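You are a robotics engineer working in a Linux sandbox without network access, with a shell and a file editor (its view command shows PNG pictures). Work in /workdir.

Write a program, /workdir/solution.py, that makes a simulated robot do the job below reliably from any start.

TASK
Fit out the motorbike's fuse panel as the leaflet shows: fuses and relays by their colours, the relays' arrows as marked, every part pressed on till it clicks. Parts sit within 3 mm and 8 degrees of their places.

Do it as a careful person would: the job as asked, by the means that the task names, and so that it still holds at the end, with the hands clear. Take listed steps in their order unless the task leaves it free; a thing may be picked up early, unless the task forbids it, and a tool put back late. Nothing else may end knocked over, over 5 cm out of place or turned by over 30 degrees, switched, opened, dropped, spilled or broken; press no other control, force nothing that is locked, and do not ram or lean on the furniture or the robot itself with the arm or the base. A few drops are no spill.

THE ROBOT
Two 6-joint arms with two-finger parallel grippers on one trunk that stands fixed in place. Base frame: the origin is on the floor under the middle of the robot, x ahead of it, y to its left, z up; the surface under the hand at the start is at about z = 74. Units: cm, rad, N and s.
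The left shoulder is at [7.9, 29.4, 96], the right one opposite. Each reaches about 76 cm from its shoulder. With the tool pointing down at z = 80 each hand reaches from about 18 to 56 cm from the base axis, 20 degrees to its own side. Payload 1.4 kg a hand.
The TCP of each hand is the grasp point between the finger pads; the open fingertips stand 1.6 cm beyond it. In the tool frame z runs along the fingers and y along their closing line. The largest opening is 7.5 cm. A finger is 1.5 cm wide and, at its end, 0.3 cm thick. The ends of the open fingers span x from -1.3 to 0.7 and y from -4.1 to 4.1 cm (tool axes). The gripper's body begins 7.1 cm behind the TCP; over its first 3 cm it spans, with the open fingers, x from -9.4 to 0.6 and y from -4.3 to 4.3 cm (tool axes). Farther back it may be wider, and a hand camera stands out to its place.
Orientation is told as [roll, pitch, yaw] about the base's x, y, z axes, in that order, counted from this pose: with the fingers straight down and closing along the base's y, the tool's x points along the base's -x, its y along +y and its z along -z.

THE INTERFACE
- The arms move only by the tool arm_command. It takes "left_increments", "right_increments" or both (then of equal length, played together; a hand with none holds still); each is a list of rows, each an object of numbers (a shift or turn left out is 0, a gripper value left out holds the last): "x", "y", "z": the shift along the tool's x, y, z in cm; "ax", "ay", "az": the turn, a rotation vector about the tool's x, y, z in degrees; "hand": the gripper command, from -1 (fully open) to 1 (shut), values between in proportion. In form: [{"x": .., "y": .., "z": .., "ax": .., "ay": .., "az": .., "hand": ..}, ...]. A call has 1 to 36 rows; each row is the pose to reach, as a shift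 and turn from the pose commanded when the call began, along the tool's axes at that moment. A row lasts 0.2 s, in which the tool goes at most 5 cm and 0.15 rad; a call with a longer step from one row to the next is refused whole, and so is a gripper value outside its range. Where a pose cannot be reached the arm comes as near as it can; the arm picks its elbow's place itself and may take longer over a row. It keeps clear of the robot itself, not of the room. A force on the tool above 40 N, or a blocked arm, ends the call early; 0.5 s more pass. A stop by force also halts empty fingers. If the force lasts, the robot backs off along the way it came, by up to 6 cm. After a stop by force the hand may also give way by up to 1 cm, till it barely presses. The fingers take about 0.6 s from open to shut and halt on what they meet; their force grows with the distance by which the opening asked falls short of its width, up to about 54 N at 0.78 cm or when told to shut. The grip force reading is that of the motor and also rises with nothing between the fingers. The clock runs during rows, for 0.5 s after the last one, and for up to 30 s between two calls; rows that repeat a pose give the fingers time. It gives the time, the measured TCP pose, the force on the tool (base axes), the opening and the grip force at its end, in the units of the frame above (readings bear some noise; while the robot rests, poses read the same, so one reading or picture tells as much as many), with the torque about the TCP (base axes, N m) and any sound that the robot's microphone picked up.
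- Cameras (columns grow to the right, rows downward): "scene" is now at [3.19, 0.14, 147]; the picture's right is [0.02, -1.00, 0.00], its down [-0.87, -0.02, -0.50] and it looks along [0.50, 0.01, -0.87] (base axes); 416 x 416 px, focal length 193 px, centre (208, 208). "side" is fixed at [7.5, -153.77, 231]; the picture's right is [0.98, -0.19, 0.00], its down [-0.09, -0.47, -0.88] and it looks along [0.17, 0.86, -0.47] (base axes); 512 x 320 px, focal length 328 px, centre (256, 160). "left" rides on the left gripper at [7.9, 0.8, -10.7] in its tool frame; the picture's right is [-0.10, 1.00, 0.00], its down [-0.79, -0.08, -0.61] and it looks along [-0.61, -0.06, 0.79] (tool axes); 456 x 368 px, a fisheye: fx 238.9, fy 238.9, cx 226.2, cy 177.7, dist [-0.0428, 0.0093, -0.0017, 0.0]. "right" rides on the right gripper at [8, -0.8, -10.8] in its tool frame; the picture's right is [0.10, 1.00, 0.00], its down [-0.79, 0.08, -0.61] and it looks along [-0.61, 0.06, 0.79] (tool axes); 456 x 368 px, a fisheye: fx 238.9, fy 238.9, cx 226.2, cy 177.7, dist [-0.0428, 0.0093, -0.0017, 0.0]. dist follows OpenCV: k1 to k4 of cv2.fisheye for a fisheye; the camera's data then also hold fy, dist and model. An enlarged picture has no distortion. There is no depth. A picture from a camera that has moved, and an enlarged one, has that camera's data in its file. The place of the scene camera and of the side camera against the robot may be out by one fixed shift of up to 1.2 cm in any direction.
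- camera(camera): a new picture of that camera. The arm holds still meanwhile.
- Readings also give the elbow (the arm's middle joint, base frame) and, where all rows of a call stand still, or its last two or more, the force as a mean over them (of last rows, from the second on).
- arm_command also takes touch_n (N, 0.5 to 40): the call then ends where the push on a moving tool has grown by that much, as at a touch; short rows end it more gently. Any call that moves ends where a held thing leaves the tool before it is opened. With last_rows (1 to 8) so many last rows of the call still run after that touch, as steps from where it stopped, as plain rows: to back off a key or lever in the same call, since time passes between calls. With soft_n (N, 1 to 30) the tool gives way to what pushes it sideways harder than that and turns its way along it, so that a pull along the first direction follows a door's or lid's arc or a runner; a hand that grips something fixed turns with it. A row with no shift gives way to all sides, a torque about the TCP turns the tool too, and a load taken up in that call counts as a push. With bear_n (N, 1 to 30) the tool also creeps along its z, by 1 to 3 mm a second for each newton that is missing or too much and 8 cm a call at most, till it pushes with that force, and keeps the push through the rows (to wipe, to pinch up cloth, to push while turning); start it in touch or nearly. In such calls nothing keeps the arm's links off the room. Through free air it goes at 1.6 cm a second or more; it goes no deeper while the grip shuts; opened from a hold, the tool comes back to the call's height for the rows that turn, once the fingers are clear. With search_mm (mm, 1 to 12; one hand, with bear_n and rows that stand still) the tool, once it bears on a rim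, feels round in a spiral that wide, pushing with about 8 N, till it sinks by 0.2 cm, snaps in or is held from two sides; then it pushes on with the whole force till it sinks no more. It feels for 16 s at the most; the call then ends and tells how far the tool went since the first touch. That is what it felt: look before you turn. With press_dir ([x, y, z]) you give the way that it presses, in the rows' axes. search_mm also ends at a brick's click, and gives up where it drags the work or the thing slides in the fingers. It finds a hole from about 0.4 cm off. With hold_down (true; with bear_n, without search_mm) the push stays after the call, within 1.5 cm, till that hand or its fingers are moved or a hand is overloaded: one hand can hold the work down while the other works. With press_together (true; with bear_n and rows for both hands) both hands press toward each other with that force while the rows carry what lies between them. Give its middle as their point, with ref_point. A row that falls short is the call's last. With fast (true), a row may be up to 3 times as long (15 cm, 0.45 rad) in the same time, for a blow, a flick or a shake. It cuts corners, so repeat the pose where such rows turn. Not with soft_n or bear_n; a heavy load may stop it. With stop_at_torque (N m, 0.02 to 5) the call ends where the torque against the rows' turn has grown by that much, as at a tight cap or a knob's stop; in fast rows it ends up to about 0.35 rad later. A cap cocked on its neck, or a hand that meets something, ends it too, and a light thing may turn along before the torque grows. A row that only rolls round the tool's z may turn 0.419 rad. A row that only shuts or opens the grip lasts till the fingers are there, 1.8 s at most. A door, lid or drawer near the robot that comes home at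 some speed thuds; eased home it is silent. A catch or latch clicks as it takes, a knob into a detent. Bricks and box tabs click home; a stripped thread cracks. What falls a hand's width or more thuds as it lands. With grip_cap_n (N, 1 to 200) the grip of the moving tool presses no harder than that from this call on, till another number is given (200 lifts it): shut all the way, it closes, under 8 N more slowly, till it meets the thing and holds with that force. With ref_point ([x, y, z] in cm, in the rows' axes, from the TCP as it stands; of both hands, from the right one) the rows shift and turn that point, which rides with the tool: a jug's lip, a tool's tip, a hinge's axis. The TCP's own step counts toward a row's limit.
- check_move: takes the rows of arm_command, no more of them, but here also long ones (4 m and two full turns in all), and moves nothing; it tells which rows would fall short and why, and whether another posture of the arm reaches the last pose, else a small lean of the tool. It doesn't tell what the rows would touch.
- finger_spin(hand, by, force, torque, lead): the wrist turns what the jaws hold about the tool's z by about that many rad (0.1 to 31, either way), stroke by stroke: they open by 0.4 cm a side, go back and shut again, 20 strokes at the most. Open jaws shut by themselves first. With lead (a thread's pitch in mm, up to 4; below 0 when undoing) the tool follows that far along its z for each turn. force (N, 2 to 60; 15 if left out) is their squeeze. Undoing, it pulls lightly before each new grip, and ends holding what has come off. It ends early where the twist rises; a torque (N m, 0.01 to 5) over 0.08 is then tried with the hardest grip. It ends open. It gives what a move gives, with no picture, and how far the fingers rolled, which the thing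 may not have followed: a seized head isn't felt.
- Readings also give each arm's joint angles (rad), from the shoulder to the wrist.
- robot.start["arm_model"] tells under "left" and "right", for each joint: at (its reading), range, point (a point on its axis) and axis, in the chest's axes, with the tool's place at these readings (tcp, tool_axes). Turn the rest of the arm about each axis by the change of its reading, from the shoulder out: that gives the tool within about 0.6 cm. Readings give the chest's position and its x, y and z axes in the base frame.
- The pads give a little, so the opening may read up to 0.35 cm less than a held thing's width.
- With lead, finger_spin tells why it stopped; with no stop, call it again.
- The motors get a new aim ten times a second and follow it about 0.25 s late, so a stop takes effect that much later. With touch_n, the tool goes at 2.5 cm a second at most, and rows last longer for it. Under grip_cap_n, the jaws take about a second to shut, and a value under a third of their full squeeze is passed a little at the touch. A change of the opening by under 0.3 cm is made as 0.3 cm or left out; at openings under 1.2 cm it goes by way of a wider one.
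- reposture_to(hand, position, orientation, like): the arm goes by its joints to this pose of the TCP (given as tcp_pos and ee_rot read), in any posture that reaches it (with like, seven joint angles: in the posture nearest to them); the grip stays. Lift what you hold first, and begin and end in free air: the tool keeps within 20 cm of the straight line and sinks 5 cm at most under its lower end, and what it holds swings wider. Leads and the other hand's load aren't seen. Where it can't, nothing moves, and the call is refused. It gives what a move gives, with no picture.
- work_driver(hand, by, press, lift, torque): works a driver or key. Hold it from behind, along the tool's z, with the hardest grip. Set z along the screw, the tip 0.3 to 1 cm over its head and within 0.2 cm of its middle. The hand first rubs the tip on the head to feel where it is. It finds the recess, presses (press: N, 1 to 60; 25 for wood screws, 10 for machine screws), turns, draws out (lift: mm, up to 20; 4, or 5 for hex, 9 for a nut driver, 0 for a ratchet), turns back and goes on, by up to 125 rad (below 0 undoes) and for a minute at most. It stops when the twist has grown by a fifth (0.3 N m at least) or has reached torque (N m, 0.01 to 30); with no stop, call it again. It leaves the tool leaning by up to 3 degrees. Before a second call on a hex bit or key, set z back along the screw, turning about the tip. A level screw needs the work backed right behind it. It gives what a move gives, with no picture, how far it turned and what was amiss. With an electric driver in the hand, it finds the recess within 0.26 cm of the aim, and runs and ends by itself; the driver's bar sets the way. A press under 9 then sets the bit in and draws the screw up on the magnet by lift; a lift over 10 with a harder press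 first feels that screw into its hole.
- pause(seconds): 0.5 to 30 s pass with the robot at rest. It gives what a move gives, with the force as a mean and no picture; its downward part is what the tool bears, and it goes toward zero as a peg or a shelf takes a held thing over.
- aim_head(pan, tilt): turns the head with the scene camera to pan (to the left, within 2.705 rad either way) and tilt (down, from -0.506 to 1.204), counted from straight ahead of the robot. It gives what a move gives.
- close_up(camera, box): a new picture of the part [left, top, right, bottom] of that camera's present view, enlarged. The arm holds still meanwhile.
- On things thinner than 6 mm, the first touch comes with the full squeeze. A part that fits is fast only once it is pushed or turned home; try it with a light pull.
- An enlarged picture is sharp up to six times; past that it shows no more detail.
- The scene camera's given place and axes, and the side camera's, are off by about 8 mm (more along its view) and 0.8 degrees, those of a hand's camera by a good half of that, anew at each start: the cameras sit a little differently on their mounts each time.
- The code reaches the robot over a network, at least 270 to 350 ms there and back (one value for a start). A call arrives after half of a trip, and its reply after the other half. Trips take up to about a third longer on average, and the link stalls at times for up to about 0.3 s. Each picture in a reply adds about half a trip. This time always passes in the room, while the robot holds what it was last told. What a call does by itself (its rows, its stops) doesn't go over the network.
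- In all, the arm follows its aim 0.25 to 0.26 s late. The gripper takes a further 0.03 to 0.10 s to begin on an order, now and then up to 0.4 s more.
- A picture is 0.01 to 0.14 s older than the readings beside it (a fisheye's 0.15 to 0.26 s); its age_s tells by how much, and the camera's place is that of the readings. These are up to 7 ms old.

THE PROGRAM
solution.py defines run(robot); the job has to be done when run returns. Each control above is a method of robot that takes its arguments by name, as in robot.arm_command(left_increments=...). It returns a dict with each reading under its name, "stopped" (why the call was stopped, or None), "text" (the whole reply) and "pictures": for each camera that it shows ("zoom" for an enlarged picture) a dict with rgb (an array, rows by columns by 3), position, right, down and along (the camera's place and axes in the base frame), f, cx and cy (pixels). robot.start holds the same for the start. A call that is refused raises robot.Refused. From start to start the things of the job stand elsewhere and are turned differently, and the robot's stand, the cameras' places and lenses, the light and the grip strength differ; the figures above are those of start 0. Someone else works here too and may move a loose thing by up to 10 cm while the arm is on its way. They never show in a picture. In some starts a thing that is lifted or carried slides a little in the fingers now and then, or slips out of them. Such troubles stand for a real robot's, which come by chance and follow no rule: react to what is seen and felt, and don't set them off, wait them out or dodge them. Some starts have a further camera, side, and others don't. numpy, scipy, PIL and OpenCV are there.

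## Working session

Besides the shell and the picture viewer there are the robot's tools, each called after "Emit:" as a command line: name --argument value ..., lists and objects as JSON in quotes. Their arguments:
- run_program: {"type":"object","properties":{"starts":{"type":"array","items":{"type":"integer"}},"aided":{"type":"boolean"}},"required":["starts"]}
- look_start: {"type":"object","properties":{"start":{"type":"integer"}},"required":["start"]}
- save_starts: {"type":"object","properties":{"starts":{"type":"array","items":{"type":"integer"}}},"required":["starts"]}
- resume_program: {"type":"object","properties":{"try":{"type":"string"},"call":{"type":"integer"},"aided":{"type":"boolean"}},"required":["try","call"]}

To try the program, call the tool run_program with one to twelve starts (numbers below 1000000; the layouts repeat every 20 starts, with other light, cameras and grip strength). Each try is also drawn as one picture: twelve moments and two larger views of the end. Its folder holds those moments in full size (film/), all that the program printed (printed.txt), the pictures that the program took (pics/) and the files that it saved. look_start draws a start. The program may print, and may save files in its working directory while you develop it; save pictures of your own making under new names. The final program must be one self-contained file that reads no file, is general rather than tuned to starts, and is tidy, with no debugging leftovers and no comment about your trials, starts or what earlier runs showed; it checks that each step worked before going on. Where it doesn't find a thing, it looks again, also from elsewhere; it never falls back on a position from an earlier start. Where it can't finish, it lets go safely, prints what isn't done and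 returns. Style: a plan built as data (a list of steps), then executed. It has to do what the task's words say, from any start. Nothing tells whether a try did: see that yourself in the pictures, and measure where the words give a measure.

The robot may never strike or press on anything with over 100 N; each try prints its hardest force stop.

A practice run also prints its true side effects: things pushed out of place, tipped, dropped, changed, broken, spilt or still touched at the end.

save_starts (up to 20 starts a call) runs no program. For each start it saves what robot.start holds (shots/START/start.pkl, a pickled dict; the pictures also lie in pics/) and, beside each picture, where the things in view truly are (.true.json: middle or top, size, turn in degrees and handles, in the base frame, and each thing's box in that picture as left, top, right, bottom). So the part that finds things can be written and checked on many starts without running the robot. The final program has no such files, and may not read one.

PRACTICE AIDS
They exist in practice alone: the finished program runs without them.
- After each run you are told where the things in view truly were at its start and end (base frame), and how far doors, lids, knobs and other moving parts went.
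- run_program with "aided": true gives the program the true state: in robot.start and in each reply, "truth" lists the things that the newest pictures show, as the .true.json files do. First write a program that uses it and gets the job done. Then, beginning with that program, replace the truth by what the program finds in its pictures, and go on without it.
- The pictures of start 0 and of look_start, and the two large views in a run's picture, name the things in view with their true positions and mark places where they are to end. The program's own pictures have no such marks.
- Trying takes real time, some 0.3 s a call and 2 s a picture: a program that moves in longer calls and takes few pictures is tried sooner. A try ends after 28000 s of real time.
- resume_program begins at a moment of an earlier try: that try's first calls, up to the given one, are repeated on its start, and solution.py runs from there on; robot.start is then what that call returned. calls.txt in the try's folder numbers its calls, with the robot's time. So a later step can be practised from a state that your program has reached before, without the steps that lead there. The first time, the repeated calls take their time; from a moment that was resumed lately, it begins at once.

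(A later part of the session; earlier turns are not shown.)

```bash
cd /workdir && cat src/e_arm.py src/f_parts.py
```

```text
# ---------------------------------------------------------------- the arms

AXES = np.array([EZ, EY, EY, EY, -EX, EZ])
LINKS = np.array([(2, 0, 0), (0, 0, 26.4), (0, 0, 25.2243), (0, 0, 7.4), (0, 0, 0), (4.4, 0, 16.63)])
LIMITS = np.array([(-2, 2), (-1.54, 2.06), (0.15, 2.8), (-1.296, 1.776), (-1.536, 1.536), (-2.06, 2.06)])
MASSES = ((1, 1.2, (0, 0, 13)), (2, 1.0, (0, 0, 12.6)), (3, 0.45, (0, 0, 3.7)), (4, 0.4, (0, 0, 0)), (6, 0.6, (-4, 0, -9)))
LIMBS = [(1, Shape([box((0, 0, 13), (10, 10, 36), 'hidden')])), (2, Shape([box((-2, 0, 12), (12, 9, 32), 'hidden')])),
         (3, Shape([box((0, 0, 4), (8, 8, 14), 'hidden'), box((-6, 0, 7), (6.4, 6.6, 7.4), 'hidden')]))]
LIMB_BALLS = [(2, (-2, 0, z), 5.5) for z in (0, 6, 12, 18, 24)]
LIMB_BALLS += [(3, point, 4.2) for point in ((0, 0, 1), (0, 0, 6), (-6, 0, 7.3))]
OPENING = 7.5
PLAY = 0.4  # cm by which each finger opens to let a part go or to pass over it
DOWN = pose(np.diag([-1, 1, -1]))


def frames(q):
    """The frames of the six joints and of the tool, in the shoulder's frame."""
    T, out = np.eye(4), []
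    for i in range(6):
        out.append(T @ pose(rot(q[..., i, None] * AXES[i])))
        T = out[-1] @ shift(LINKS[i])
    return np.stack(out + [T], -3)


def joints(T):
    """The joint angles for a pose of the tool in the shoulder's frame. The elbow's is 0 beyond reach."""
    wrist = apply(T, -LINKS[5])
    swing = np.arctan2(wrist[..., 1], wrist[..., 0])
    R = rot(-swing[..., None] * EZ) @ T[..., :3, :3]
    pitch = np.arctan2(R[..., 0, 2], R[..., 2, 2]) % (2 * np.pi)
    x, y = (np.cos(pitch) * R[..., 0, k] - np.sin(pitch) * R[..., 2, k] for k in (0, 1))
    upper, lower, short = LINKS[1:4, 2]
    out, up = norm(wrist[..., :2], axis=-1) - LINKS[0, 0] - short * np.sin(pitch), wrist[..., 2] - short * np.cos(pitch)
    elbow = np.arccos(np.clip((out ** 2 + up ** 2 - upper ** 2 - lower ** 2) / (2 * upper * lower), -1, 1))
    lift = np.arctan2(out, up) - np.arctan2(lower * np.sin(elbow), upper + lower * np.cos(elbow))
    return np.stack([swing, lift, elbow, pitch - lift - elbow, np.arcsin(np.clip(R[..., 1, 2], -1, 1)),
                     np.arctan2(-y, x)], -1)


def leeway(q):
    return np.minimum(q - LIMITS[:, 0], LIMITS[:, 1] - q).min(-1)


def torques(F, link, point, force):
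    """What a force (N) at a point on one of the frames does to each joint (N m)."""
    axes = (F[..., :6, :3, :3] @ AXES[..., None])[..., 0]
    lever = apply(F[..., link, :, :], point)[..., None, :] - F[..., :6, :3, 3]
    return (np.cross(lever, force) * axes).sum(-1) * (np.arange(6) <= link) / 100


def loads(q):
    F = frames(q)
    return sum(torques(F, link, point, -9.8 * mass * EZ) for link, mass, point in MASSES)


def aimed(yaw=0, lean=0, toward=0):
    """Fingers down and turned by yaw, then leaning so that they point toward a compass direction (degrees)."""
    yaw, lean, toward = np.broadcast_arrays(yaw, lean, toward)
    return turn(EZ, toward) @ turn(-EY, lean) @ turn(EZ, yaw - toward) @ DOWN


def camera_pose(picture):
    axes = np.array([picture[k] for k in ('right', 'down', 'along')]).T
    return pose(Rotation.from_matrix(axes).as_matrix(), picture['position'])


class Link:
    """The robot's controls, its newest readings and the sounds that it has heard."""

    def __init__(self, robot):
        self.robot, self.readings, self.heard = robot, robot.start, ''
        self.sizes = {name: np.array(p['rgb'].shape[1::-1]) for name, p in robot.start['pictures'].items()}

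    def call(self, control, **arguments):
        try:
            reply = getattr(self.robot, control)(**arguments)
        except self.robot.Refused as refusal:
            raise Trouble(f'{control} was refused: {refusal}') from None
        if 'left_tcp_pos' in reply:
            self.readings = reply
        self.heard += ''.join(line for line in reply['text'].splitlines() if line.startswith('heard'))
        return reply

    @property
    def clicks(self):
        return self.heard.count('snap') + self.heard.count('click')

    def close_up(self, camera, centre, half):
        size = self.sizes[camera]
        half = min(half, size.min() / 2)
        centre = np.clip(centre, half, size - half)
        corners = [int(round(v)) for v in (*(centre - half), *(centre + half))]
        return self.call('close_up', camera=camera, box=corners)['pictures']['zoom']


class Arm:
    """An arm whose readings are turned into true poses by errors that it learns from its sightings of the panel.

    The errors are a shift and turn of the shoulder, an offset and a sag for each joint, and a shift and turn of
    the tool. The tool's frame is that of the fingers as its camera sees them.
    """

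    DOUBT = np.r_[[2.0] * 3, [0.06] * 3, [0.025] * 6, [0.008] * 6, [0.6] * 3, [0.02] * 3]

    def __init__(self, link, name):
        self.link, self.name, self.side = link, name, 1 if name == 'left' else -1
        self.shoulder = shift(np.add(link.readings['chest position'], (6, 30 * self.side, 0)))
        self.lens = link.readings['pictures'][name]
        self.mount = self.eye = inv(self.shoulder @ self.read) @ camera_pose(self.lens)
        self.base, self.errors, self.sightings = self.shoulder, np.zeros(24), []
        self.gains, self.held, self.command, self.trail = 1.0, None, self.read, []

    def reading(self, what):
        return self.link.readings[f'{self.name}_{what}']

    @property
    def read(self):
        R = Rotation.from_euler('xyz', self.reading('ee_rot')).as_matrix()
        return inv(self.shoulder) @ pose(R, self.reading('tcp_pos')) @ DOWN

    @property
    def q(self):
        return joints(self.read)

    @property
    def width(self):
        return self.reading('gripper_width')

    @property
    def force(self):
        return self.base[:3, :3] @ self.reading('contact_force')

    @property
    def pose(self):
        return self.frames(self.q)[6]

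    def frames(self, q, errors=None):
        e = self.errors if errors is None else errors
        F = self.base @ twist(e[:6]) @ frames(q + e[6:12] + e[12:18] * loads(q))
        F[..., 6, :, :] = F[..., 6, :, :] @ twist(e[18:])
        return F

    def reach(self, T):
        """The readings of the joints at true poses of the tool, and how far they keep from their limits."""
        e = self.errors
        true = joints(inv(self.base @ twist(e[:6])) @ T @ inv(twist(e[18:])))
        q = true - e[6:12] - e[12:18] * loads(true)
        return q, np.minimum(leeway(q), true[..., 2] - LIMITS[2, 0])

    def learn(self, view, fit):
        """Take in a fit of the panel and work out the errors anew."""
        seen = inv(view.camera) @ fit.T
        cov = inv(fit.info) + spread(0.05, 0.15, inv(seen) @ inv(self.eye))
        self.sightings.append((self.q, self.eye @ seen, np.linalg.cholesky(inv(cov)).T))
        q, seen, weight = (np.array(column) for column in zip(*self.sightings))

        def misfit(e):
            off = untwist(self.frames(q, e)[:, 6] @ seen)
            return np.r_[(weight @ off[..., None]).ravel(), e / self.DOUBT]

        self.errors = least_squares(misfit, self.errors, x_scale=self.DOUBT, loss='soft_l1', f_scale=3, max_nfev=12).x

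    def things(self, q=None):
        """The arm's solids, as they may hide other things or stand in their way."""
        F = self.frames(self.q if q is None else q)
        return [(fingers_shape(self.width), F[6]), (WRIST, F[6])] + [(shape, F[k]) for k, shape in LIMBS]

    def room(self, q, things, balls=None):
        """The gap between the arm and the things; the gripper counts as it is now unless its balls are given."""
        if balls is None:
            load = apply(self.held.belief.T, self.held.corners) if self.held else np.zeros((0, 3))
            balls = np.vstack([hand_balls(self.width), level(load, 0)])
        F = self.frames(q)
        limbs = np.stack([apply(F[..., k, :, :], point) for k, point, _ in LIMB_BALLS], -2)
        points = np.concatenate([apply(F[..., 6, :, :], balls[:, :3]), limbs], -2)
        return clearance(points, np.r_[balls[:, 3], [r for *_, r in LIMB_BALLS]], things)

    def play(self, steps):
        """Send steps, each a pose in the frame of the tool as commanded."""
        values = untwist(np.array(steps)) * np.repeat([1, 180 / np.pi], 3)
        rows = [dict(zip(('x', 'y', 'z', 'ax', 'ay', 'az'), row)) for row in values.tolist()]
        self.command = self.command @ steps[-1]
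        stopped = self.link.call('arm_command', **{self.name + '_increments': rows})['stopped']
        if stopped:
            self.command = self.read
            raise Trouble(f'the {self.name} arm was stopped: {stopped}')

    def follow(self, path, pace=3.5):
        """Go through a list of joint angles, starting and ending gently."""
        self.trail = path[-2::-1] + self.trail[:8]
        fine = np.vstack([np.linspace(a, b, 30) for a, b in zip(path, path[1:])])
        T = frames(fine)[:, 6]
        d = untwist(inv(T[:-1]) @ T[1:])
        rows = np.r_[0, np.cumsum(np.maximum(norm(d[:, :3], axis=1) / pace, norm(d[:, 3:], axis=1) / 0.125) + 1e-9)]
        speed = np.minimum(np.minimum(np.arange(1, int(rows[-1]) + 5), np.arange(int(rows[-1]) + 4, 0, -1)) / 3, 1)
        at = np.r_[0, np.cumsum(speed)] / speed.sum() * rows[-1]
        T = frames(np.array([np.interp(at, rows, column) for column in fine.T]).T)[:, 6]
        for i in range(0, len(T) - 1, 36):
            self.play(inv(T[i]) @ T[i + 1:i + 37])

    def route(self, q, things):
        """A list of joint angles that leads to q clear of the things, if need be back the way that the arm came."""
        ends = np.array([self.q, q])
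        need = min(2.0, *(self.room(ends, things) - 0.15)) - 0.05
        lifted, margin = self.reach(shift(7 * EZ) @ self.frames(ends)[:, 6])
        a, b = np.where(margin[:, None] > 0, lifted, ends - (0, 0.15, 0, 0, 0, 0))
        noise = np.random.default_rng(0).normal(size=(80, 6)) * np.linspace(0.1, 0.7, 80)[:, None]
        middles = [m for m in (a + b) / 2 + noise - (0, 0.15, 0, 0, 0, 0) if leeway(m) > 0.05]
        vias = [[], [a], [b], [a, b]] + [via for m in middles for via in ([m], [a, m, b])]
        vias += [self.trail[:k + 1] + more for k in range(len(self.trail)) for more in ([], [b])]
        tried = []
        for via in vias:
            path = [ends[0], *via, q]
            fine = np.vstack([np.linspace(s, t, 3 + int(np.abs(s - t).max() / 0.04)) for s, t in zip(path, path[1:])])
            tried.append((self.room(fine, things).min(), path))
            if tried[-1][0] > need:
                break
        room, path = max(tried, key=lambda trial: trial[0])
        if room < min(need, 0.7):
            raise Trouble(f'the {self.name} arm finds no clear way')
        return path

    def step(self, T, pace=1.5):
        """Move the command straight by a step in the tool's frame."""
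        x = untwist(T)
        n = min(int(max(norm(x[:3]) / pace, norm(x[3:]) / 0.08)) + 1, 35)
        self.play(twist(x * np.minimum(np.arange(1, n + 2) / n, 1)[:, None]))

    def slide(self, T, pace=1.5):
        """Move the tool straight to a true pose."""
        self.step(inv(frames(self.reach(self.pose)[0])[6]) @ frames(self.reach(T)[0])[6], pace)

    def withdraw(self, T):
        """Move the tool straight away to a true pose and check that it has come most of the way."""
        way = norm((T - self.pose)[:3, 3])
        self.slide(T, 0.8)
        if norm((T - self.pose)[:3, 3]) > 0.5 * way:
            raise Trouble(f'the {self.name} hand does not get away')

    def settle(self, T, within=0.08, about=(0, 0, 0), tries=5):
        """Correct the tool's pose until a point of the tool is where it should be."""
        for _ in range(tries):
            off = norm(apply(self.pose, about) - apply(T, about))
            if off < within and degrees_between(self.pose, T) < 0.5 + 4 * within:
                break
            self.slide(self.pose @ twist((1 if off > 0.3 else 0.7) * untwist(inv(self.pose) @ T)))

    def grip(self, width, **options):
        row = {'hand': float(np.clip(1 - 2 * width / OPENING, -1, 1))}
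        return self.link.call('arm_command', **{self.name + '_increments': [row]}, **options)

    def ease(self):
        self.grip(max(self.width + 2 * PLAY, 1.3))

    def view(self, X, half, things=()):
        """A close-up of what lies within half (cm) of a point."""
        x = apply(inv(self.pose @ self.eye), X)
        angle = np.arctan2(norm(x[:2]), x[2])
        radius = self.lens['f'] * angle * np.polyval([*self.lens['dist'][::-1], 1], angle ** 2)
        centre = np.array([self.lens['cx'], self.lens['cy']]) + radius * unit(x[:2])
        picture = self.link.close_up(self.name, centre, max(self.lens['f'] * np.arctan(half / norm(x)), 30))
        view = View(picture, self.pose @ self.eye, self.gains)
        view.screens = self.things()[:2] + list(things)
        return view

    def standpoints(self, X, distance, turns, above=0.3):
        """Poses of the tool, turned as given, from which its camera sees a point above the fingers."""
        sight = apply(self.eye, distance * unit((0, -above, 1)))
        return shift(X) @ turns @ shift(-sight)


# ---------------------------------------------------------------- the parts and the ways to hold them

def sides(yaw, width, breadth, height):
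    """A pair of a part's side faces: their middle frame, their width apart and size, points on them, and a cost."""
    points = np.array(list(itertools.product(np.linspace(-0.5, 0.5, 13), [0], np.linspace(-0.5, 0.5, 13))))
    size = breadth, height, breadth if breadth > 0.45 else width
    return shift(height / 2 * EZ) @ turn(EZ, yaw), width, size, points * (breadth, 0, height), 0.0


def ends(shape, breadth, height, cost=1.0):
    """A part's top and the tips of its blades, or the end of its plug, as a pair of faces."""
    tips = shape.points[shape.points[:, 2] < shape.low[2] + 0.01]
    points = tips[:, [0, 2, 1]] * (1, 0, 1) if len(tips) > 4 else sides(0, 0, breadth, height)[3]
    return shift(shape.middle[2] * EZ) @ turn(EX, 90), shape.high[2] - shape.low[2], (breadth, height, breadth), points, cost


# An arm, its tool's pose in a part's frame, its opening, and the way to grasp unless the hold is already taken.
Hold = collections.namedtuple('Hold', 'arm grasp width way')


class Grasps:
    """Poses of the tool in a part's frame, each with its opening and a cost that grows as the hold gets weaker.

    A way to grasp is a row of six: the number of a pair of faces, the lean about the closing line, how deep and how
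    far aside the fingers take hold as shares of the faces, and the two angles by which they are askew.
    """

    def __init__(self, *faces):
        self.faces = [(frame @ turn(EZ, flip), *rest) for frame, *rest in faces for flip in (0, 180)]
        ways = np.array(list(itertools.product(range(len(self.faces)), range(-180, 180, 15), (0.35, 0.5, 0.7, 0.92),
                                               np.linspace(-0.48, 0.48, 7), [0], [0])))
        self.firmest = [self.hold(face, ways[ways[:, 0] == k])[1].max() for k, face in enumerate(self.faces)]
        self.ways = ways[np.isfinite(self.at(ways)[2])]
        self.poses, self.widths, self.costs = self.at(self.ways)

    @staticmethod
    def hold(face, ways):
        """The poses for some ways on one pair of faces, and three measures of each.

        They are how widely the pads bear, how far from the middle, and how far they reach over the faces' edges.
        """
        frame, width, (breadth, height, reach), points, _ = face
        _, lean, depth, aside, roll, yaw = ways.T
        c, s = np.abs(np.cos(np.radians(lean))), np.abs(np.sin(np.radians(lean)))
        tip = np.c_[aside * (c * breadth + s * height) - FINGER[0, 1:3].mean(), 0 * c,
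                    (depth - 0.5) * (c * height + s * reach) - TIP]
        G, inside = aimed(lean=lean) @ turn(EX, roll) @ turn(EZ, yaw) @ shift(tip), np.inf
        for side in (-0.5, 0.5):
            x, _, z = np.moveaxis(apply(inv(G), points + side * width * EY), -1, 0)
            a, b, _, _ = finger_section(z)
            inside = np.minimum(inside, np.min([x - a, b - x, TIP - z, z - TIP + 2.6], 0))
        share = (inside > 0) / np.maximum((inside > 0).sum(1, keepdims=True), 1)
        centre = share @ points
        return frame @ G, (share * norm(points - centre[:, None], axis=2)).sum(1), np.abs(centre[:, 0]), inside.max(1)

    def at(self, ways):
        poses, widths, costs = np.zeros((len(ways), 4, 4)), np.zeros(len(ways)), np.zeros(len(ways))
        for k in np.unique(ways[:, 0]).astype(int):
            i, face = ways[:, 0] == k, self.faces[k]
            poses[i], firm, off, bite = self.hold(face, ways[i])
            firm /= self.firmest[k]
            widths[i], costs[i] = face[1], face[4] + 0.4 * off - np.log(firm + 1e-6) + 1.5 * shortfall(bite, 0.2, 0.55)
            costs[np.flatnonzero(i)[firm < 0.4]] = np.inf
        return poses, widths, costs + (ways[:, 4:] ** 2).sum(1) / 150

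    def by(self, arm, k):
        return Hold(arm, self.poses[k], self.widths[k], self.ways[k])

    def best(self, cost, count):
        """The indices of the cheapest grasps, with few alike among them."""
        kinds = self.ways[:, :2] @ (360, 1)
        order = np.lexsort((cost, kinds))
        rank = np.arange(len(order)) - np.searchsorted(kinds[order], kinds[order])
        order = order[np.argsort(cost[order] + 0.15 * rank)][:count]
        return order[np.isfinite(cost[order])]


class Part:
    """A part with its seat on the panel, and what is believed about its pose.

    The belief is told in the world while the part lies or sits, and in the tool's frame while a hand holds it.
    The entry is how far the part goes down from first meeting its socket.
    """

    def __init__(self, name, shape, paint, seat, entry, twins, rests, grasps):
        self.name, self.shape, self.paint, self.seat, self.entry = name, shape, paint, shift(seat), entry
        self.twins, self.grasps = turn(EZ, np.arange(twins) * 360 / twins), grasps
        self.rests = np.array([pose(Rotation.align_vectors([-EZ], [down])[0].as_matrix()) for down in rests])
        self.corners = np.unique(shape.points.round(3), axis=0)
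        self.belief, self.hand, self.width, self.missed_at, self.attempts = None, None, 0.0, [], []
        self.entered = self.clicked = self.seated = False
        self.handlings = self.layings = self.presses = 0
        self.round, self.clear = name == 'flasher can', name == 'lid'
        self.arrow = np.zeros(4) if twins == 1 else None

    @property
    def pose(self):
        return self.hand.pose @ self.belief.T if self.hand else self.belief.T

    @property
    def middle(self):
        return apply(self.pose, self.shape.middle)

    @property
    def gripped(self):
        return self.hand.width > 0.5 * self.width

    @property
    def hold(self):
        return Hold(self.hand, inv(self.belief.T), self.hand.width, None)

    @property
    def thin(self):
        return self.shape.span < 2

    def opening(self, G):
        """How wide the fingers must be to pass over the part at a grasp."""
        return 2 * np.abs(apply(inv(G), self.corners)[..., 1]).max(-1)

    def before(self, G, gap):
        """The step back from a grasp that leaves a gap between the fingertips and the part."""
        overlap = np.minimum(TIP - apply(inv(G), self.corners)[..., 2].min(-1), 3.2)
        return shift(-(overlap + gap)[..., None] * EZ)

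    def lying(self, X, yaws, rests=None):
        """Poses of the part around a point, resting in each of its ways."""
        turns = turn(EZ, np.asarray(yaws))[:, None] @ (self.rests if rests is None else rests)
        return (shift(X) @ turns @ shift(-self.shape.middle)).reshape(-1, 4, 4)

    def read_arrow(self, view):
        """Add what a view shows of a relay's arrow, and turn the belief the way that it most likely points."""
        if self.arrow is None:
            return
        face = level(np.array(list(itertools.product(np.linspace(-1.15, 1.15, 24), repeat=2))), self.shape.high[2])
        X = apply(self.belief.T, face)
        sight = view.camera[:3, 3] - X
        u = view.project(X)
        seen = ~view.hidden(u, norm(sight, axis=1) - 0.2) & ((u > 0) & (u < view.size)).all(1)
        facing = unit(sight[0]) @ self.belief.T[:3, 2]
        if facing < 0.15 or seen.mean() < 0.4:
            return
        rgb = view.sample(u)[seen, 0]
        mark = rgb[:, 0] * (1 if self.paint == 'blue' else -1)
        turns = turn(EZ, np.arange(4) * 90)
        x, y, _ = np.moveaxis(apply(inv(turns), face[seen]), -1, 0)
        inside = (x < ARROW[1, 0]) & (np.abs(y) < ARROW[2, 1] * (x - ARROW[0, 0]) / (ARROW[1, 0] - ARROW[0, 0]))
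        inside = inside - inside.mean(1, keepdims=True)
        match = unit(inside) @ (mark - mark.mean()) / np.hypot(norm(mark - mark.mean()), 3 * len(mark) ** 0.5)
        self.arrow += match * smooth(match.max(), 0.4, 0.7) * seen.mean()
        best = self.arrow.argmax()
        log('arrow', facing, seen.mean(), match, self.arrow)  # dbg
        self.belief, self.arrow = self.belief.moved(right=turns[best]), np.roll(self.arrow, -best)

    @property
    def arrow_known(self):
        return self.arrow is None or self.arrow[0] - self.arrow[1:].max() > 0.12


def make_parts():
    can, unit_shape = flasher_shape(), ignition_shape()
    relay = Grasps(sides(0, 2.8, 2.8, 3.0), sides(90, 2.8, 2.8, 3.0), ends(relay_shape('blue'), 2.6, 2.6))
    fuse = Grasps(sides(0, 0.5, 1.85, 1.25), sides(90, 1.87, 0.5, 1.25), ends(fuse_shape('blue'), 1.2, 0.6, 1.5))
    parts = [Part(f'{colour} relay', relay_shape(colour), colour, (3.6, y, TOP), 1.25, 1,
                  [EX, EY, -EX, -EY, -EZ, EZ], relay) for colour, y in RELAY_Y.items()]
    parts += [Part(f'{colour} fuse', fuse_shape(colour), colour, (BLOCK_AT[0], y, TOP + BLOCK_HEIGHT), 0.65, 2,
                   [EY, EX, -EZ, EZ], fuse) for colour, y in FUSE_Y.items()]
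    parts += [Part('flasher can', can, 'metal', FLASHER_AT, 1.36, 2, [*level(circle(1, 8)[:4], 0), -EZ, EZ],
                   Grasps(*(sides(yaw, 3.0, 0.4, 3.3) for yaw in range(0, 180, 30)), ends(can, 2.2, 2.2))),
              Part('ignition unit', unit_shape, 'red', IGNITION_AT + 1.25 * EZ, 1.22, 2, [EX, EY, -EZ, EZ],
                   Grasps(sides(0, 5.6, 2.4, 3.6), sides(90, 2.42, 5.6, 3.6), ends(unit_shape, 1.2, 2.6))),
              Part('lid', lid_shape(), 'metal', BLOCK_AT, BLOCK_HEIGHT, 2, [-EZ], Grasps(sides(90, 3.45, 6, 2.4)))]
    return {part.name: part for part in parts}
```

```bash
cd /workdir && cat src/g_bench.py src/h_survey.py src/k_run.py
```

```text
# ---------------------------------------------------------------- the bench as the cameras find it

TABLE_HEIGHT = 74
TABLE = Shape([box((0, 0, -10), (300, 300, 20), 'hidden')])
SHELF = Shape([box((4.5, 0, 84.5), (25, 88, 5), 'hidden'), box((-2, 0, 120), (14, 14, 66), 'hidden')])


def balance(view, T):
    """The gains that make the panel's white and grey fittings neutral."""
    rgb, solid, _ = view.patches(PANEL, T, 120)
    grey = np.median(rgb[np.isin(PANEL.paint[solid], (PAINT['grey'], PAINT['white']))], 0)
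    return grey.mean() / grey


class Bench:
    """Knows where the robot, the panel and the loose things are."""

    def __init__(self, robot):
        self.link = Link(robot)
        self.arms = [Arm(self.link, 'left'), Arm(self.link, 'right')]
        self.parts = make_parts()
        self.ground = [(TABLE, shift((TABLE_HEIGHT + 10) * EZ)), (SHELF, np.eye(4))]
        self.fixtures, self.head, self.lens, self.gains = {}, None, None, 1.0
        self.rng = np.random.default_rng(0)

    def other(self, arm):
        return self.arms[arm is self.arms[0]]

    def things(self, arm=None, but=None, nor=None):
        """What an arm has to keep clear of, or with no arm named all that is on the table, but for up to two parts."""
        parts = [p for p in self.parts.values() if p.belief and p not in (but, nor) and (not p.hand or arm and p.hand is not arm)]
        return (self.ground + list(self.fixtures.values())
                + [(p.shape, p.pose) for p in parts] + (self.other(arm).things() if arm else []))

    def go(self, arm, T):
        """Take a hand to a pose by a clear way."""
        q, margin = arm.reach(T)
        if margin < 0:
            raise Trouble(f'the {arm.name} arm cannot reach its aim')
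        arm.follow(arm.route(q, self.things(arm)), 2.5 if arm.held else 4.0)

    def park(self, *arms):
        for arm in arms:
            q = joints(shift((20, 26 * arm.side, 5)) @ aimed(50 * arm.side))
            if np.abs(arm.q - q).max() > 0.15:
                arm.follow(arm.route(q, self.things(arm)), 2.5 if arm.held else 4.0)

    def overview(self, points):
        """The head camera's view of some points, put together from close-ups."""
        X = apply(inv(self.head), points)
        u = np.clip(X[:, :2] / X[:, 2:] * self.lens['f'] + (self.lens['cx'], self.lens['cy']), 0, len(self.lens['rgb']))
        lo, hi = u.min(0), u.max(0)
        width, height = hi - lo
        count = int(np.ceil(width / height - 0.3))
        half = max(height / 2, width / count / 2) + 1
        centres = np.linspace(lo[0] + half, hi[0] - half, count) if count > 1 else [lo[0] + width / 2]
        views = [View(self.link.close_up('scene', (x, lo[1] + height / 2), half), self.head, self.gains) for x in centres]
        whole = views[0]
        for view in views[1:]:
            scale = whole.f / view.f
            place = np.c_[np.eye(2) * scale, whole.c - view.c * scale]
            size = np.array([int(place[0, 2] + view.size[0] * scale), whole.size[1]])
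            rgb = cv2.warpAffine(view.rgb, place, size.tolist(), borderMode=cv2.BORDER_REPLICATE)
            rgb[:, :whole.size[0] - 2] = whole.rgb[:, :-2]
            whole = whole.but(rgb=rgb, size=size)
        return whole

    def find_panel(self):
        """Find the panel with the head camera and make its frame the world's."""
        self.park(*self.arms)
        for pan, tilt, centre in ((0.08, 1.0, (50, 7)), (0.4, 1.0, (45, 30)), (-0.3, 1.0, (45, -18))):
            self.link.call('aim_head', pan=pan, tilt=tilt)
            self.lens = self.link.call('camera', camera='scene')['pictures']['scene']
            self.head, around = camera_pose(self.lens), shift((*centre, TABLE_HEIGHT))
            view = self.overview(apply(around, level(SQUARE * 28, 0)))
            doubt = spread((5, 5, 1.2), (1, 1, 6))
            guesses = candidates(view, PANEL, around @ turn(EZ, np.arange(-24, 25, 6)), 20, 3, 80)
            T = max((Fit(view, PANEL, T, doubt, 8) for _, T in guesses), key=lambda fit: fit.score).T
            view = self.overview(apply(T, PANEL.points))
            fit = best_fit(view, PANEL, T, doubt, 1.0)
            log('panel', fit.score, deg(fit.T)); show('panel', view, (PANEL, fit.T))  # dbg
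            if fit.score > 0.4:
                self.gains, world = balance(view, fit.T), inv(fit.T)
                self.head = world @ self.head
                self.ground = [(TABLE, np.eye(4)), (SHELF, world), (PANEL, np.eye(4))]
                for arm in self.arms:
                    arm.base = world @ arm.shoulder
                return
        raise Trouble('the fuse panel is not in view')

    def sight_panel(self, arm, radius):
        """Fit the panel in a picture of a hand's camera and let the arm learn from it."""
        view = arm.view(PANEL.middle, 12 + radius / 2, self.things(arm)[3:])
        doubt = spread(radius, 1.5 * radius)
        guesses = candidates(view, PANEL, turn(EZ, radius * np.array([-1.2, 0, 1.2])), radius, 2, 90) if radius > 1 else []
        fits = [Fit(view, PANEL, T, doubt, 26, spacing=9) for _, T in [*guesses, (0, np.eye(4))]]
        fit = max(fits, key=lambda fit: fit.score)
        log('sight', arm.name, np.array([f.score for f in fits]), deg(fit.T)); show('sight', view, (PANEL, fit.T))  # dbg
        if fit.score > 0.45:
            if not arm.sightings:
                arm.gains = balance(view, fit.T)
            arm.learn(view, fit)

    def sight_fingers(self, arm):
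        """Find where the hand's camera sits against its fingers."""
        belief = Belief(np.eye(4), spread(0.5, 0.6, arm.mount))
        for width, radius in ((5.0, 1.2), (1.5, 0.5)):
            arm.grip(width)
            view = arm.view(apply(arm.pose, (-1.5, 0, -1)), 5).but(camera=arm.eye, screens=[])
            belief, fit = belief.after(view, fingers_shape(arm.width), radius, 0.01, 0.1)
            log('fingers', arm.name, fit.score, deg(belief.T)); show('fingers', view, (fingers_shape(arm.width), fit.T))  # dbg
            if fit.score < 0.3:
                return False
        arm.eye = inv(belief.T) @ arm.eye
        arm.errors[18:] = untwist(belief.T)
        return True

    def calibrate(self, arm):
        """Learn an arm's errors from pictures of its fingers and of the panel."""
        self.park(self.other(arm))
        rng = np.random.default_rng(1)
        turns = aimed(rng.uniform(-130, 130, 1500), rng.uniform(0, 75, 1500), rng.uniform(-180, 180, 1500))
        poses = arm.standpoints(PANEL.middle, 27, turns, 0.35)
        q, margin = arm.reach(poses)
        q = q[(margin > 0.15) & (poses[:, 2, 3] > 13) & ((poses @ arm.eye)[:, 2, 2] < -0.55)]
        q = q[arm.room(q, [(shape, shift(4 * EZ - 3 * EX) @ T) for shape, T in self.things(arm)]) > 2.5]
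        chosen = [q[np.argmax((arm.frames(q)[:, 6] @ arm.eye)[:, 2, 3])]]
        while len(chosen) < 8:
            chosen.append(q[np.argmax(norm((q[:, None] - chosen) * (2, 2, 1.5, 1, 1, 0.6), axis=2).min(1))])
        for spot in ((-12, 8 * arm.side, 16), (-16, 20, 16), (-10, -14, 18), (-16, 0, 22)):
            self.go(arm, shift(spot) @ aimed(-20 * arm.side, 15, -25 * arm.side))
            if self.sight_fingers(arm):
                break
        else:
            raise Trouble(f'the {arm.name} camera does not make out its fingers')
        while chosen:
            q = chosen.pop(np.argmin(np.abs(arm.q - chosen).max(1)) if arm.sightings else 0)
            arm.follow(arm.route(q, self.things(arm)))
            self.link.call('pause', seconds=0.5)
            self.sight_panel(arm, (5.0, 3.0, 2.0)[min(len(arm.sightings), 2)])
        if len(arm.sightings) < 5:
            raise Trouble(f'the {arm.name} camera does not make out the panel')


# ---------------------------------------------------------------- finding the loose things

WORK_AREA = level(SQUARE * (26, 37) + (-1, 7), 0)
LOOKALIKES = {'white relay': ['flasher can'], 'flasher can': ['white relay']}
UPRIGHT = spread((1.5, 1.5, 0.25), (0.5, 0.5, 8))


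def greenness(view):
    """How much each pixel has the table's colour."""
    green = chroma(view.rgb) @ HUE[PAINT['green']]
    u = view.project(level(np.mgrid[-22:14, -24:30].reshape(2, -1).T, 0)).round().astype(int)
    x, y = u[((u >= 0) & (u < view.size)).all(1)].T
    return smooth(green / max(np.percentile(green[y, x], 75) if len(x) else 0, 0.02), 0.3, 0.75)


def find_leaflet(view):
    """The leaflet's pose, by the line along which its white foot meets the table."""
    light = view.rgb.mean(2) / np.median(view.rgb)
    green = greenness(view)
    cues = view.but(rgb=np.dstack([green, (1 - green) * smooth(light, 0.9, 1.3)]).astype(np.float32))
    poses = (shift(np.arange(9, 30, 0.15)[:, None, None] * EX) @ turn(EZ, np.arange(-30, 30, 0.7))).reshape(-1, 4, 4)
    along = np.arange(-32, 32.5, 0.5)
    table, paper = (cues.sample(view.project(apply(poses, along[:, None] * EY + offset))) for offset in (-0.4 * EX, 0.4 * EZ))
    foot = (table[..., 0] - table[..., 1]).clip(0) * paper[..., 1]
    best = foot.sum(1).argmax()
    sums = np.convolve(foot[best], np.ones(int(4 * LEAFLET.high[1])), 'same')
    log('leaflet', sums.max(), deg(poses[best]), along[sums.argmax()])  # dbg
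    return poses[best] @ shift(along[sums.argmax()] * EY)


def first_hits(view, u, things):
    """The point on some things that each pixel shows, and its paint."""
    eye, rays = view.camera[:3, 3], view.ray(u) @ view.camera[:3, :3].T
    depth, paint = np.full(len(u), 200.0), np.zeros(len(u), int)
    for shape, T in things:
        far, solid, _ = shape.cast(apply(inv(T), eye), rays @ T[:3, :3])
        depth, paint = np.minimum(depth, far), np.where(far < depth, shape.paint[solid], paint)
    return eye + rays * depth[:, None], paint


def unexplained(view, paint):
    """A view of how much each pixel looks like a paint where no known thing would."""
    c, light = chroma(view.rgb), view.rgb.mean(2) / np.median(view.rgb.mean(2))
    grid = np.mgrid[:view.size[1]:2, :view.size[0]:2][::-1].transpose(1, 2, 0)
    known = first_hits(view, grid.reshape(-1, 2), view.screens[2:])[1].reshape(grid.shape[:2])

    def showing(*paints):
        return cv2.resize(cv2.dilate(np.isin(known, paints).astype(np.uint8), np.ones((3, 3))), view.size.tolist())

    if paint in VIVID:
        cue = smooth(c @ HUE[paint], 0.08, 0.18) * ((c @ HUE[VIVID].T).argmax(2) == VIVID.index(paint))
        cue *= 1 - showing(paint, PAINT['hidden'])
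    else:
        green, table = greenness(view), np.zeros(light.shape, np.uint8)
        surely = cv2.erode((green > 0.9).astype(np.uint8), np.ones((9, 9)))
        cv2.fillConvexPoly(table, cv2.convexHull(cv2.findNonZero(surely)) if surely.any() else view.size * (SQUARE > 0), 1)
        cue = table * (1 - green) * (1 - smooth(norm(c, axis=2), 0.06, 0.12)) * smooth(light, 0.3, 1.3)
        cue *= np.where(showing(PAINT['dark']), smooth(light, 0.9, 1.3), 1)
        cue *= 1 - showing(*(PAINT[name] for name in ('white', 'grey', 'metal', 'hidden')))
    cv2.imwrite('/tmp/cue%d.png' % paint, 255 * cue) if VERBOSE else 0  # dbg
    return view.but(rgb=np.dstack([cue] * 3).astype(np.float32))


def likely_places(cues, shape, count):
    """The points at which the strongest patches of a shape's size would lie."""
    size = min(shape.span, 3) * cues.f / cues.camera[2, 3] / 2.5
    blob = cv2.GaussianBlur(cues.rgb[..., 0], (0, 0), size)
    y, x = np.nonzero((blob == cv2.dilate(blob, np.ones((int(3 * size) | 1,) * 2))) & (blob > 0.04))
    X = first_hits(cues, np.c_[x, y][np.argsort(-blob[y, x])], cues.screens)[0]
    sight = X - cues.camera[:3, 3]
    X += sight / sight[:, 2:] * (shape.high - shape.low).min() / 2
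    return X[(X[:, 2] < 8) & (np.abs(X[:, :2] - (-1, 9)) < (28, 40)).all(1)][:count]


class Surveyor(Bench):
    """Keeps track of the fixtures and the parts with the head camera, and with the hands' where that fails."""

    def screened(self, view, arm=None):
        """A view of the head or of an arm, with all known things as its screens."""
        arms = self.other(arm).things() + arm.things()[:2] if arm else self.arms[0].things() + self.arms[1].things()
        return view.but(screens=self.things() + arms)

    def find_fixtures(self, view):
        self.fixtures['leaflet'] = LEAFLET, find_leaflet(view)
        for name, (shape, around, radius) in FIXTURES.items():
            old = self.fixtures.pop(name, None)
            clear = self.screened(view)
            if not old or recognise(clear, shape, [(0, old[1])], spread(0.1, 0.5))[0] < 0.35:
                middle = shift((*around, 0))
                guesses = candidates(clear, shape, middle @ turn(EZ, np.arange(-45, 46, 3)), radius, 4, 4 * shape.span + 30)
                score, T = recognise(clear, shape, guesses + [(0, middle)], UPRIGHT)
                log('fixture', name, score, deg(T))  # dbg
                old = (shape, shift(-T[2, 3] * EZ) @ T) if score > 0.2 else old
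            if old:
                self.fixtures[name] = old

    def sunk(self, part, poses):
        """How far a part at some poses reaches into the fixed things."""
        points = apply(poses, np.vstack([part.corners, (part.corners + part.shape.middle) / 2]))
        return -clearance(points, np.zeros(points.shape[-2]), self.ground + list(self.fixtures.values()), 0.1)

    def match(self, view, part, guesses, doubt):
        """The best score and pose of a part from some candidates, each drawn toward the camera out of fixed things."""
        found = []
        for guess in guesses:
            score, T = recognise(view, part.shape, [guess], doubt)
            poses = shift(np.arange(0, 6, 0.2)[:, None] * unit(view.camera[:3, 3] - apply(T, part.shape.middle))) @ T
            depth = self.sunk(part, poses)
            if depth[0] > 0.6:
                score, T = recognise(view, part.shape, [(0, poses[np.argmax(depth < 0.2)])], doubt / 10)
            found.append((score, T))
        return max(found, key=lambda f: f[0])

    def spot(self, view, part, least, arm=None):
        """Search a view for a part."""
        view, doubt = self.screened(view, arm), spread(0.6, 10, shift(part.shape.middle))
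        cues = unexplained(view, part.shape.paint[0])
        for X in likely_places(cues, part.shape, 5):
            guesses = candidates(view, part.shape, part.lying(X, range(0, 360, 18)), 0.5 + part.shape.span / 2, 3, 40)
            score, T = self.match(view, part, guesses, doubt)
            cover = cues.patches(part.shape, T)[0].mean() if score else 0
            score *= smooth(cover, 0, 0.4) * 0.6 ** sum(norm(X - place) < 2.5 for place in part.missed_at)
            log('  place', part.name, X, score, cover, T[:3, 2]) if VERBOSE and score > .05 else 0  # dbg
            if score > least:
                least, part.belief = score, Belief(T, doubt)
        log('spot', part.name, least, part.middle if part.belief else None)  # dbg

    def survey(self, wanted=None):
        """Bring what is known of the loose things up to date with the head camera."""
        self.park(*self.arms)
        view = self.overview(WORK_AREA)
        self.find_fixtures(view)
        loose = [part for part in self.parts.values() if not part.seated and not part.hand]
        for part in [part for part in loose if part.belief]:
            old, part.belief = part.belief, None
            if recognise(self.screened(view), part.shape, [(0, old.T)], spread(0.25, 2, shift(part.shape.middle)))[0] > 0.3:
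                part.belief = old
        loose.sort(key=lambda part: (part.shape.paint[0] not in VIVID, part.round, -part.shape.span))
        for least, part in itertools.product((0.5, 0.12), loose):
            if not part.belief:
                self.spot(view, part, 0.12 if part is wanted else least)
        show('survey', view, *self.things()[3:], gains=self.gains)  # dbg

    def stand(self, X, arms, toward=EZ, distances=(17, 22, 28), but=None, beside=None):
        """Bring one of the arms to where its camera sees a point, from about one of the given directions.

        The other arm is parked, unless the view is taken beside it.
        """
        turns = aimed(*(self.rng.uniform(lo, hi, 2500) for lo, hi in ((-150, 150), (0, 85), (-180, 180))))
        options, others = [], beside.things() if beside else []
        for arm, distance in itertools.product(arms, distances):
            poses = arm.standpoints(X, distance, turns)
            q, margin = arm.reach(poses)
            eyes = (poses @ arm.eye)[:, :3, 3]
            astray = norm(unit(eyes - X)[:, None] - unit(toward).reshape(-1, 3), axis=2).min(1)
            cost = (6 * astray ** 2 + shortfall(margin, 0.08, 0.4) + distance / 7 + 0.25 * np.abs(q - arm.q).max(1)
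                    + 0.6 * poses[:, 2, 2] + norm(X[:2] - arm.base[:2, 3]) / 15)
            i = np.argsort(cost)[:min(300, np.isfinite(cost).sum())]
            cost[i] += shortfall(arm.room(q[i], self.things() + others), 2.0, 3.0)
            cost[i] += 4 * blocked(X, unit(eyes[i] - X), distance, self.things(but=but) + others)
            options += [(cost[k], arm, poses[k]) for k in i if np.isfinite(cost[k])]
        if not options:
            raise Trouble('no hand can get a view')
        _, arm, T = min(options, key=lambda option: option[0])
        if not beside:
            self.park(self.other(arm))
        self.go(arm, T)
        self.link.call('pause', seconds=0.5)
        return arm

    def locate(self, part):
        """Find a part with the head camera, or else with the hands' cameras from above and behind what may hide it."""
        self.survey(part)
        for x, y in ((8, 14), (-12, 18), (-16, -8), (8, -12), (-4, 0), (-10, 36)):
            if part.belief:
                return
            X = np.array([x, y, 0.0]) + self.rng.uniform(-2, 2, 3) * (1, 1, 0)
            arm = self.stand(X, self.arms, EZ + 0.15 * EX, (32, 38))
            view = arm.view(X, 15)
            self.spot(view, part, 0.15, arm)
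            show('search', view, *self.things()[3:])  # dbg
        if not part.belief:
            raise Trouble(f'the {part.name} is nowhere to be seen')

    def examine(self, part):
        """Look closely at a part and at what is near it, from two or three sides, to learn how they lie."""
        X = part.middle
        arm = self.stand(X, self.arms, but=part)
        views = [arm.view(X, part.shape.span + 2, self.things(arm, part)[2:])]
        score, T = self.identify(views[0], part, X, 1.8, 0.6)
        show('examine', views[0], (part.shape, T))  # dbg
        for rival in [self.parts[name] for name in LOOKALIKES.get(part.name, ())]:
            if score < 0.7 and not rival.seated:
                other, S = self.identify(views[0].but(screens=self.things(arm, part, rival)[2:]), rival, X, 1.8, 0.6)
                if other > max(score, 0.4):
                    score, rival.belief = 0, Belief(S, spread(0.6, 5))
        if score > 0.2:
            part.belief, part.arrow = Belief(T, spread(0.6, 5)), None if part.arrow is None else np.zeros(4)
            part.read_arrow(views[0])
            self.examine_neighbours(arm, part)
            score = self.confirm(arm, part, views)
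        if score < 0.3:
            self.lose(part)

    @staticmethod
    def lose(part):
        part.missed_at.append(part.middle)
        part.belief = None
        raise Trouble(f'the {part.name} is not where it was seen')

    def confirm(self, arm, part, views):
        """Take views from other sides till they agree on how a part lies, and tell how well they do."""
        guesses, top = [(part.pose, views[0])], part.pose[:3, 2]
        side = top if not part.arrow_known and abs(top[2]) < 0.8 else (part.middle - views[0].camera[:3, 3]) * (1, 1, 0)
        for sides in (unit(side), np.outer((1, -1), np.cross(EZ, unit(side)))):
            self.stand(part.middle, [arm], sides + 1.2 * EZ, but=part)
            views.append(arm.view(part.middle, part.shape.span + 1.5, self.things(arm, part)[2:]))
            guesses.append((self.identify(views[-1], part, part.middle, 1.0, 0.6)[1], views[-1]))
            trials = [consensus([own] + [view for view in views if view is not own], part.shape, T) for T, own in guesses]
            trials = [(score * smooth(-self.sunk(part, belief.T), -1.0, -0.4), belief) for score, belief in trials]
            score, part.belief = max(trials, key=lambda trial: trial[0])
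            part.arrow = None if part.arrow is None else np.zeros(4)
            for view in views:
                part.read_arrow(view)
            log('confirm', part.name, np.array([t[0] for t in trials]), part.middle, part.pose[:3, 2]); show('confirm', views[-1], (part.shape, part.pose))  # dbg
            if score > 0.55:
                break
        return score

    def identify(self, view, part, X, radius, enough):
        """The score and pose of a part near a point: at rest in one of its ways or, if none fits well enough, leaning."""
        doubt = spread(0.8, 11, shift(part.shape.middle))
        best = self.match(view, part, candidates(view, part.shape, part.lying(X, range(0, 360, 12)), radius, 8), doubt)
        log('identify', part.name, best[0], best[1][:3, 2])  # dbg
        if best[0] < enough:
            leaning = part.lying(X, [0], pose(Rotation.random(1200, np.random.default_rng(3)).as_matrix()))
            other = self.match(view, part, candidates(view, part.shape, leaning, radius, 12), doubt)
            log('  leaning', other[0], other[1][:3, 2])  # dbg
            best = other if other[0] > best[0] + 0.03 else best
        score, T = best
        sight, lowest = apply(T, part.shape.middle) - view.camera[:3, 3], apply(T, part.corners)[:, 2].min()
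        return score, shift(-sight * lowest / sight[2] * (lowest < 0.45)) @ T

    def examine_neighbours(self, arm, part):
        X, reach = part.middle[None], [part.shape.span + 5]
        stands = [name for name in FIXTURES if name in self.fixtures
                  and self.fixtures[name][0].gap(apply(inv(self.fixtures[name][1]), X), reach) < reach]
        parts = [p for p in self.parts.values() if p.belief and not p.seated and p is not part
                 and p.shape.gap(apply(inv(p.pose), X), reach) < reach]
        if stands or parts:
            view = arm.view(part.middle, reach[0] + 4)
            for other in parts:
                clear = view.but(screens=view.screens + self.things(arm, other)[2:])
                score, T = self.identify(clear, other, other.middle, 1.2, 0.4)
                other.belief = Belief(T, spread(0.6, 5)) if score > 0.25 else other.belief
            for name in stands:
                shape, T = self.fixtures.pop(name)
                fit = best_fit(self.screened(view, arm), shape, T, spread((0.4, 0.4, 0.03), (0.1, 0.1, 1.5)), 0.6)
                log('stand', name, fit.score, deg(inv(T) @ fit.T))  # dbg
                self.fixtures[name] = shape, fit.T if fit.score > 0.35 else T
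            show('neighbours', view, *self.things()[3:])  # dbg

    def look(self, arm, part, radius, doubt=0.12):
        """Check with a hand's camera that a part lies where it is believed to, and refine that belief."""
        view = arm.view(part.middle, part.shape.span + radius + 0.4, self.things(arm, part)[2:])
        prior = part.belief.moved(more=spread(doubt, 0.6, shift(part.shape.middle)))
        belief, fit = prior.after(view, part.shape, radius, 0.04)
        log('look', part.name, fit.score, int(fit.length), agreement(view, part.shape, fit.T), apply(belief.T, part.shape.middle), deg(inv(part.belief.T) @ belief.T)); show('look', view, (part.shape, fit.T))  # dbg
        if fit.length < 120:
            return
        if fit.score * agreement(view, part.shape, fit.T) < 0.2:
            self.lose(part)
        part.belief = belief
        part.read_arrow(view)


# ---------------------------------------------------------------- the job

# The steps in the leaflet's order: what is done, and the skill that does it with its arguments.
PLAN = [('find the panel', Fitter.find_panel, ()),
        ('find the loose things', Fitter.survey, ()),
        ('calibrate the left arm', Fitter.ready, ('left',)),
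        ('calibrate the right arm', Fitter.ready, ('right',))]
PLAN += [(f'fit the {name}', Fitter.fit, (name,))
         for name in ('blue relay', 'white relay', 'flasher can', 'ignition unit',
                      'yellow fuse', 'green fuse', 'red fuse', 'blue fuse', 'lid')]


def run(robot):
    fitter, steps = Fitter(robot), list(PLAN)
    return dev_run(fitter, steps)  # dbg
    try:
        while steps:
            _, skill, arguments = steps[0]
            skill(fitter, *arguments)
            steps.pop(0)
    except Trouble as trouble:
        print(f'Stopped because {trouble}. Not done: {", ".join(step[0] for step in steps)}.')
    try:
        fitter.let_go()
    except Trouble as trouble:
        print(f'The hands are not clear because {trouble}.')
```

```bash
cd /workdir && cat lg.sh; W=260 ./lg.sh 039 44 "TROUBLE|SEATED|=====|chain|settled|shut|look |spot|confirm|STOP|TEXT|awk|resting|FAILED" | awk '$1>=560 && $1<=1010' | cut -c1-250
```

```text
#!/bin/bash
# lg.sh run start [pattern]
f=$(ls -d /workdir/runs/$1_start$2)/log.txt
grep -E "${3:-.}" $f | sed -E 's/^\[ *[0-9]+ +([0-9]+) t *[0-9]+\]/\1/; s/  +/ /g; s/\[ /[/g; s/ \]/]/g; s/([ [-])0\./\1./g' | cut -c1-${W:-190}
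598 STOPPED stopped in row 2 (right hand): the force on the tool passed its limit at 40 N (the readings are from after the stop); the commanded pose is now the measured one
598 TEXT arm_command heard: snap
600 TEXT arm_command heard: pop
607 spot yellow fuse .6 [-13.43 -1.94 .83]
614 confirm yellow fuse [.55 .64] [-13.33 -1.94 .48] [.02 -.05 1.]
614 chain yellow fuse 1.52 [('left', [.0, .0, -1.0], [.0, 1.0, .0], [-.4, .0, .4])] []
617 look yellow fuse .6 689 .96 [-13.24 -1.88 .38] [-.1 .06 -.1 1.12 .46 .02]
621 look yellow fuse .59 778 .95 [-13.24 -1.89 .36] [.01 . -.02 .75 .19 .3]
628 settled [.02 -.02 -.03 -.21 .08 -.17] [.4 .2 .7]
629 shut left .42 .5 [-.5 .1 1.1]
692 spot yellow fuse .71 [-3.78 -.26 4.72]
698 confirm yellow fuse [.84 .84] [-3.82 -.26 4.9] [-.04 1. -.]
698 chain yellow fuse 8.79 [('left', [.0, 1.0, -.1], [1.0, .0, .0], [.0, .2, .4]), ('right', [-.6, .0, -.8], [.0, -1.0, .0], [-.2, .0, .8])] [1.7]
698 chain yellow fuse 8.45 [('left', [.0, 1.0, .0], [-1.0, .0, .0], [.0, .2, 1.0]), ('right', [-.7, .0, .7], [.0, -1.0, .0], [-1.1, .0, -.3]), ('left', [-.1, .0, -1.0], [.0, 1.0, .0], [-.4, .0, .9])] [1.2, 1.5]
701 look yellow fuse .74 1081 .94 [-3.81 -.38 4.9] [-. -. -.12 -1.11 .22 -.62]
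707 look yellow fuse .67 1280 .91 [-3.82 -.37 4.92] [-.01 -.03 .01 -.6 .23 -.47]
714 settled [.1 .11 .34 -.33 .12 .15] [-3.8 2.5 7.7]
715 shut left 1.74 1.87 [-1.1 1.7 10.7]
717 chain yellow fuse inf [] []
717 chain yellow fuse 5.38 [('left', [.0, 1.0, .0], [-1.0, .0, .0], [.0, .4, .9]), ('right', [-.6, .0, .8], [.0, -1.0, .0], [-.9, .0, -.2]), ('left', [-.1, .0, -1.0], [.0, 1.0, .0], [-.4, .0, .9])] [1.2, 1.5]
735 settled [-.02 -.03 .01 .1 .09 -.22] [-1.3 -1.8 .6]
736 shut right .0 .5 [1.3 .7 .6]
736 TROUBLE the right hand missed the yellow fuse
739 chain yellow fuse inf [] []
739 chain yellow fuse 5.78 [('left', [.0, 1.0, -.1], [-1.0, .0, .0], [.0, .4, .8]), ('right', [-.6, .0, .8], [.0, -1.0, .0], [-1.0, .0, -.1]), ('left', [-.1, .0, -1.0], [.0, 1.0, .0], [-.4, .0, .9])] [1.3, 1.7]
760 settled [.03 -.08 .07 -.01 -.17 -.07] [1.2 .8 -.1]
761 shut right .39 .5 [-1.3 -2.6 .1]
765 chain yellow fuse 3.58 [('right', [-.6, .0, .8], [.0, -1.0, .0], [-1.1, .0, -.1]), ('left', [-.2, .0, -1.0], [.0, -1.0, .0], [.5, -.0, .8])] [1.4]
784 settled [.02 -.03 -.02 .12 .07 .27] [-1.9 -.5 1.8]
785 shut left .0 .5 [-.6 -1.1 .3]
785 TROUBLE the left hand missed the yellow fuse
788 chain yellow fuse 4.92 [('right', [-.5, .0, .8], [.0, -1.0, .0], [-1.1, .1, .1]), ('left', [-.3, .0, -1.0], [.0, -1.0, .0], [.5, -.0, .8])] [2.4]
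809 settled [-.02 .03 .03 .17 -.18 -.3] [-.4 -.7 .]
810 shut left .0 .5 [. -.3 -.1]
810 TROUBLE the left hand missed the yellow fuse
813 chain yellow fuse 2.48 [('right', [-.6, .0, .8], [.0, -1.0, .0], [-1.1, .0, -.3]), ('left', [-.1, .0, -1.0], [.0, 1.0, .0], [-.4, .0, .9])] [1.3]
832 settled [.1 .1 -.03 -.16 .28 -.03] [-2.7 -1.1 .2]
833 shut left .0 .5 [2.3 .6 -.7]
833 TROUBLE the left hand missed the yellow fuse
836 chain yellow fuse 2.56 [('right', [-.5, .0, .9], [.0, -1.0, .0], [-1.1, .0, -.2]), ('left', [-.1, .0, -1.0], [.0, 1.0, .0], [-.3, .0, .8])] [1.4]
836 chain yellow fuse 4.2 [('right', [.0, .0, 1.0], [-1.0, .0, .0], [.0, .1, .6]), ('left', [.3, .0, -1.0], [.0, 1.0, .0], [-.1, .0, .8])] [1.5]
836 resting yellow fuse [5.66] [-. . -1. -15.13 -18.93 1.25] .0
850 confirm yellow fuse [.42 .61] [-15.4 -19.02 .63] [-.03 .02 1.]
850 chain yellow fuse 1.48 [('left', [.0, .0, -1.0], [.0, -1.0, .0], [.4, -.0, .4])] []
854 look yellow fuse .66 772 .97 [-15.27 -18.97 .34] [-. -.14 -.29 -1.16 -.42 -.01]
860 look yellow fuse .65 767 .91 [-15.33 -19.1 .26] [-.09 .1 -.08 -.08 -. -.05]
868 settled [-.08 .08 .06 -.03 .17 .19] [-2. 3.1 .1]
869 shut left .42 .5 [-.1 1. -.5]
878 TROUBLE the yellow fuse has slid in the left hand
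880 chain yellow fuse inf [] []
880 chain yellow fuse inf [] []
880 chain yellow fuse 1.45 [('left', [.0, .0, -1.0], [.0, 1.0, .0], [-.4, .0, .5])] []
880 resting yellow fuse [1.85] [. -. 1. -13.27 -1.21 .65] .0
888 spot yellow fuse .6 [-13.75 -1.7 .86]
895 confirm yellow fuse [.56 .58] [-13.65 -1.63 .54] [-.05 -.01 1.]
895 chain yellow fuse 1.47 [('left', [.0, .0, -1.0], [.0, 1.0, .0], [-.4, .0, .5])] []
898 look yellow fuse .66 775 .96 [-13.49 -1.67 .45] [-.06 .15 -.1 .55 .09 .32]
901 look yellow fuse .65 800 .95 [-13.47 -1.59 .4] [-.07 -.04 -.04 .05 .05 .31]
907 settled [.05 .03 .02 -.27 .01 .06] [1.4 -1.4 -.9]
908 shut left .42 .5 [-.3 .4 .4]
943 TROUBLE the yellow fuse did not find its socket
```

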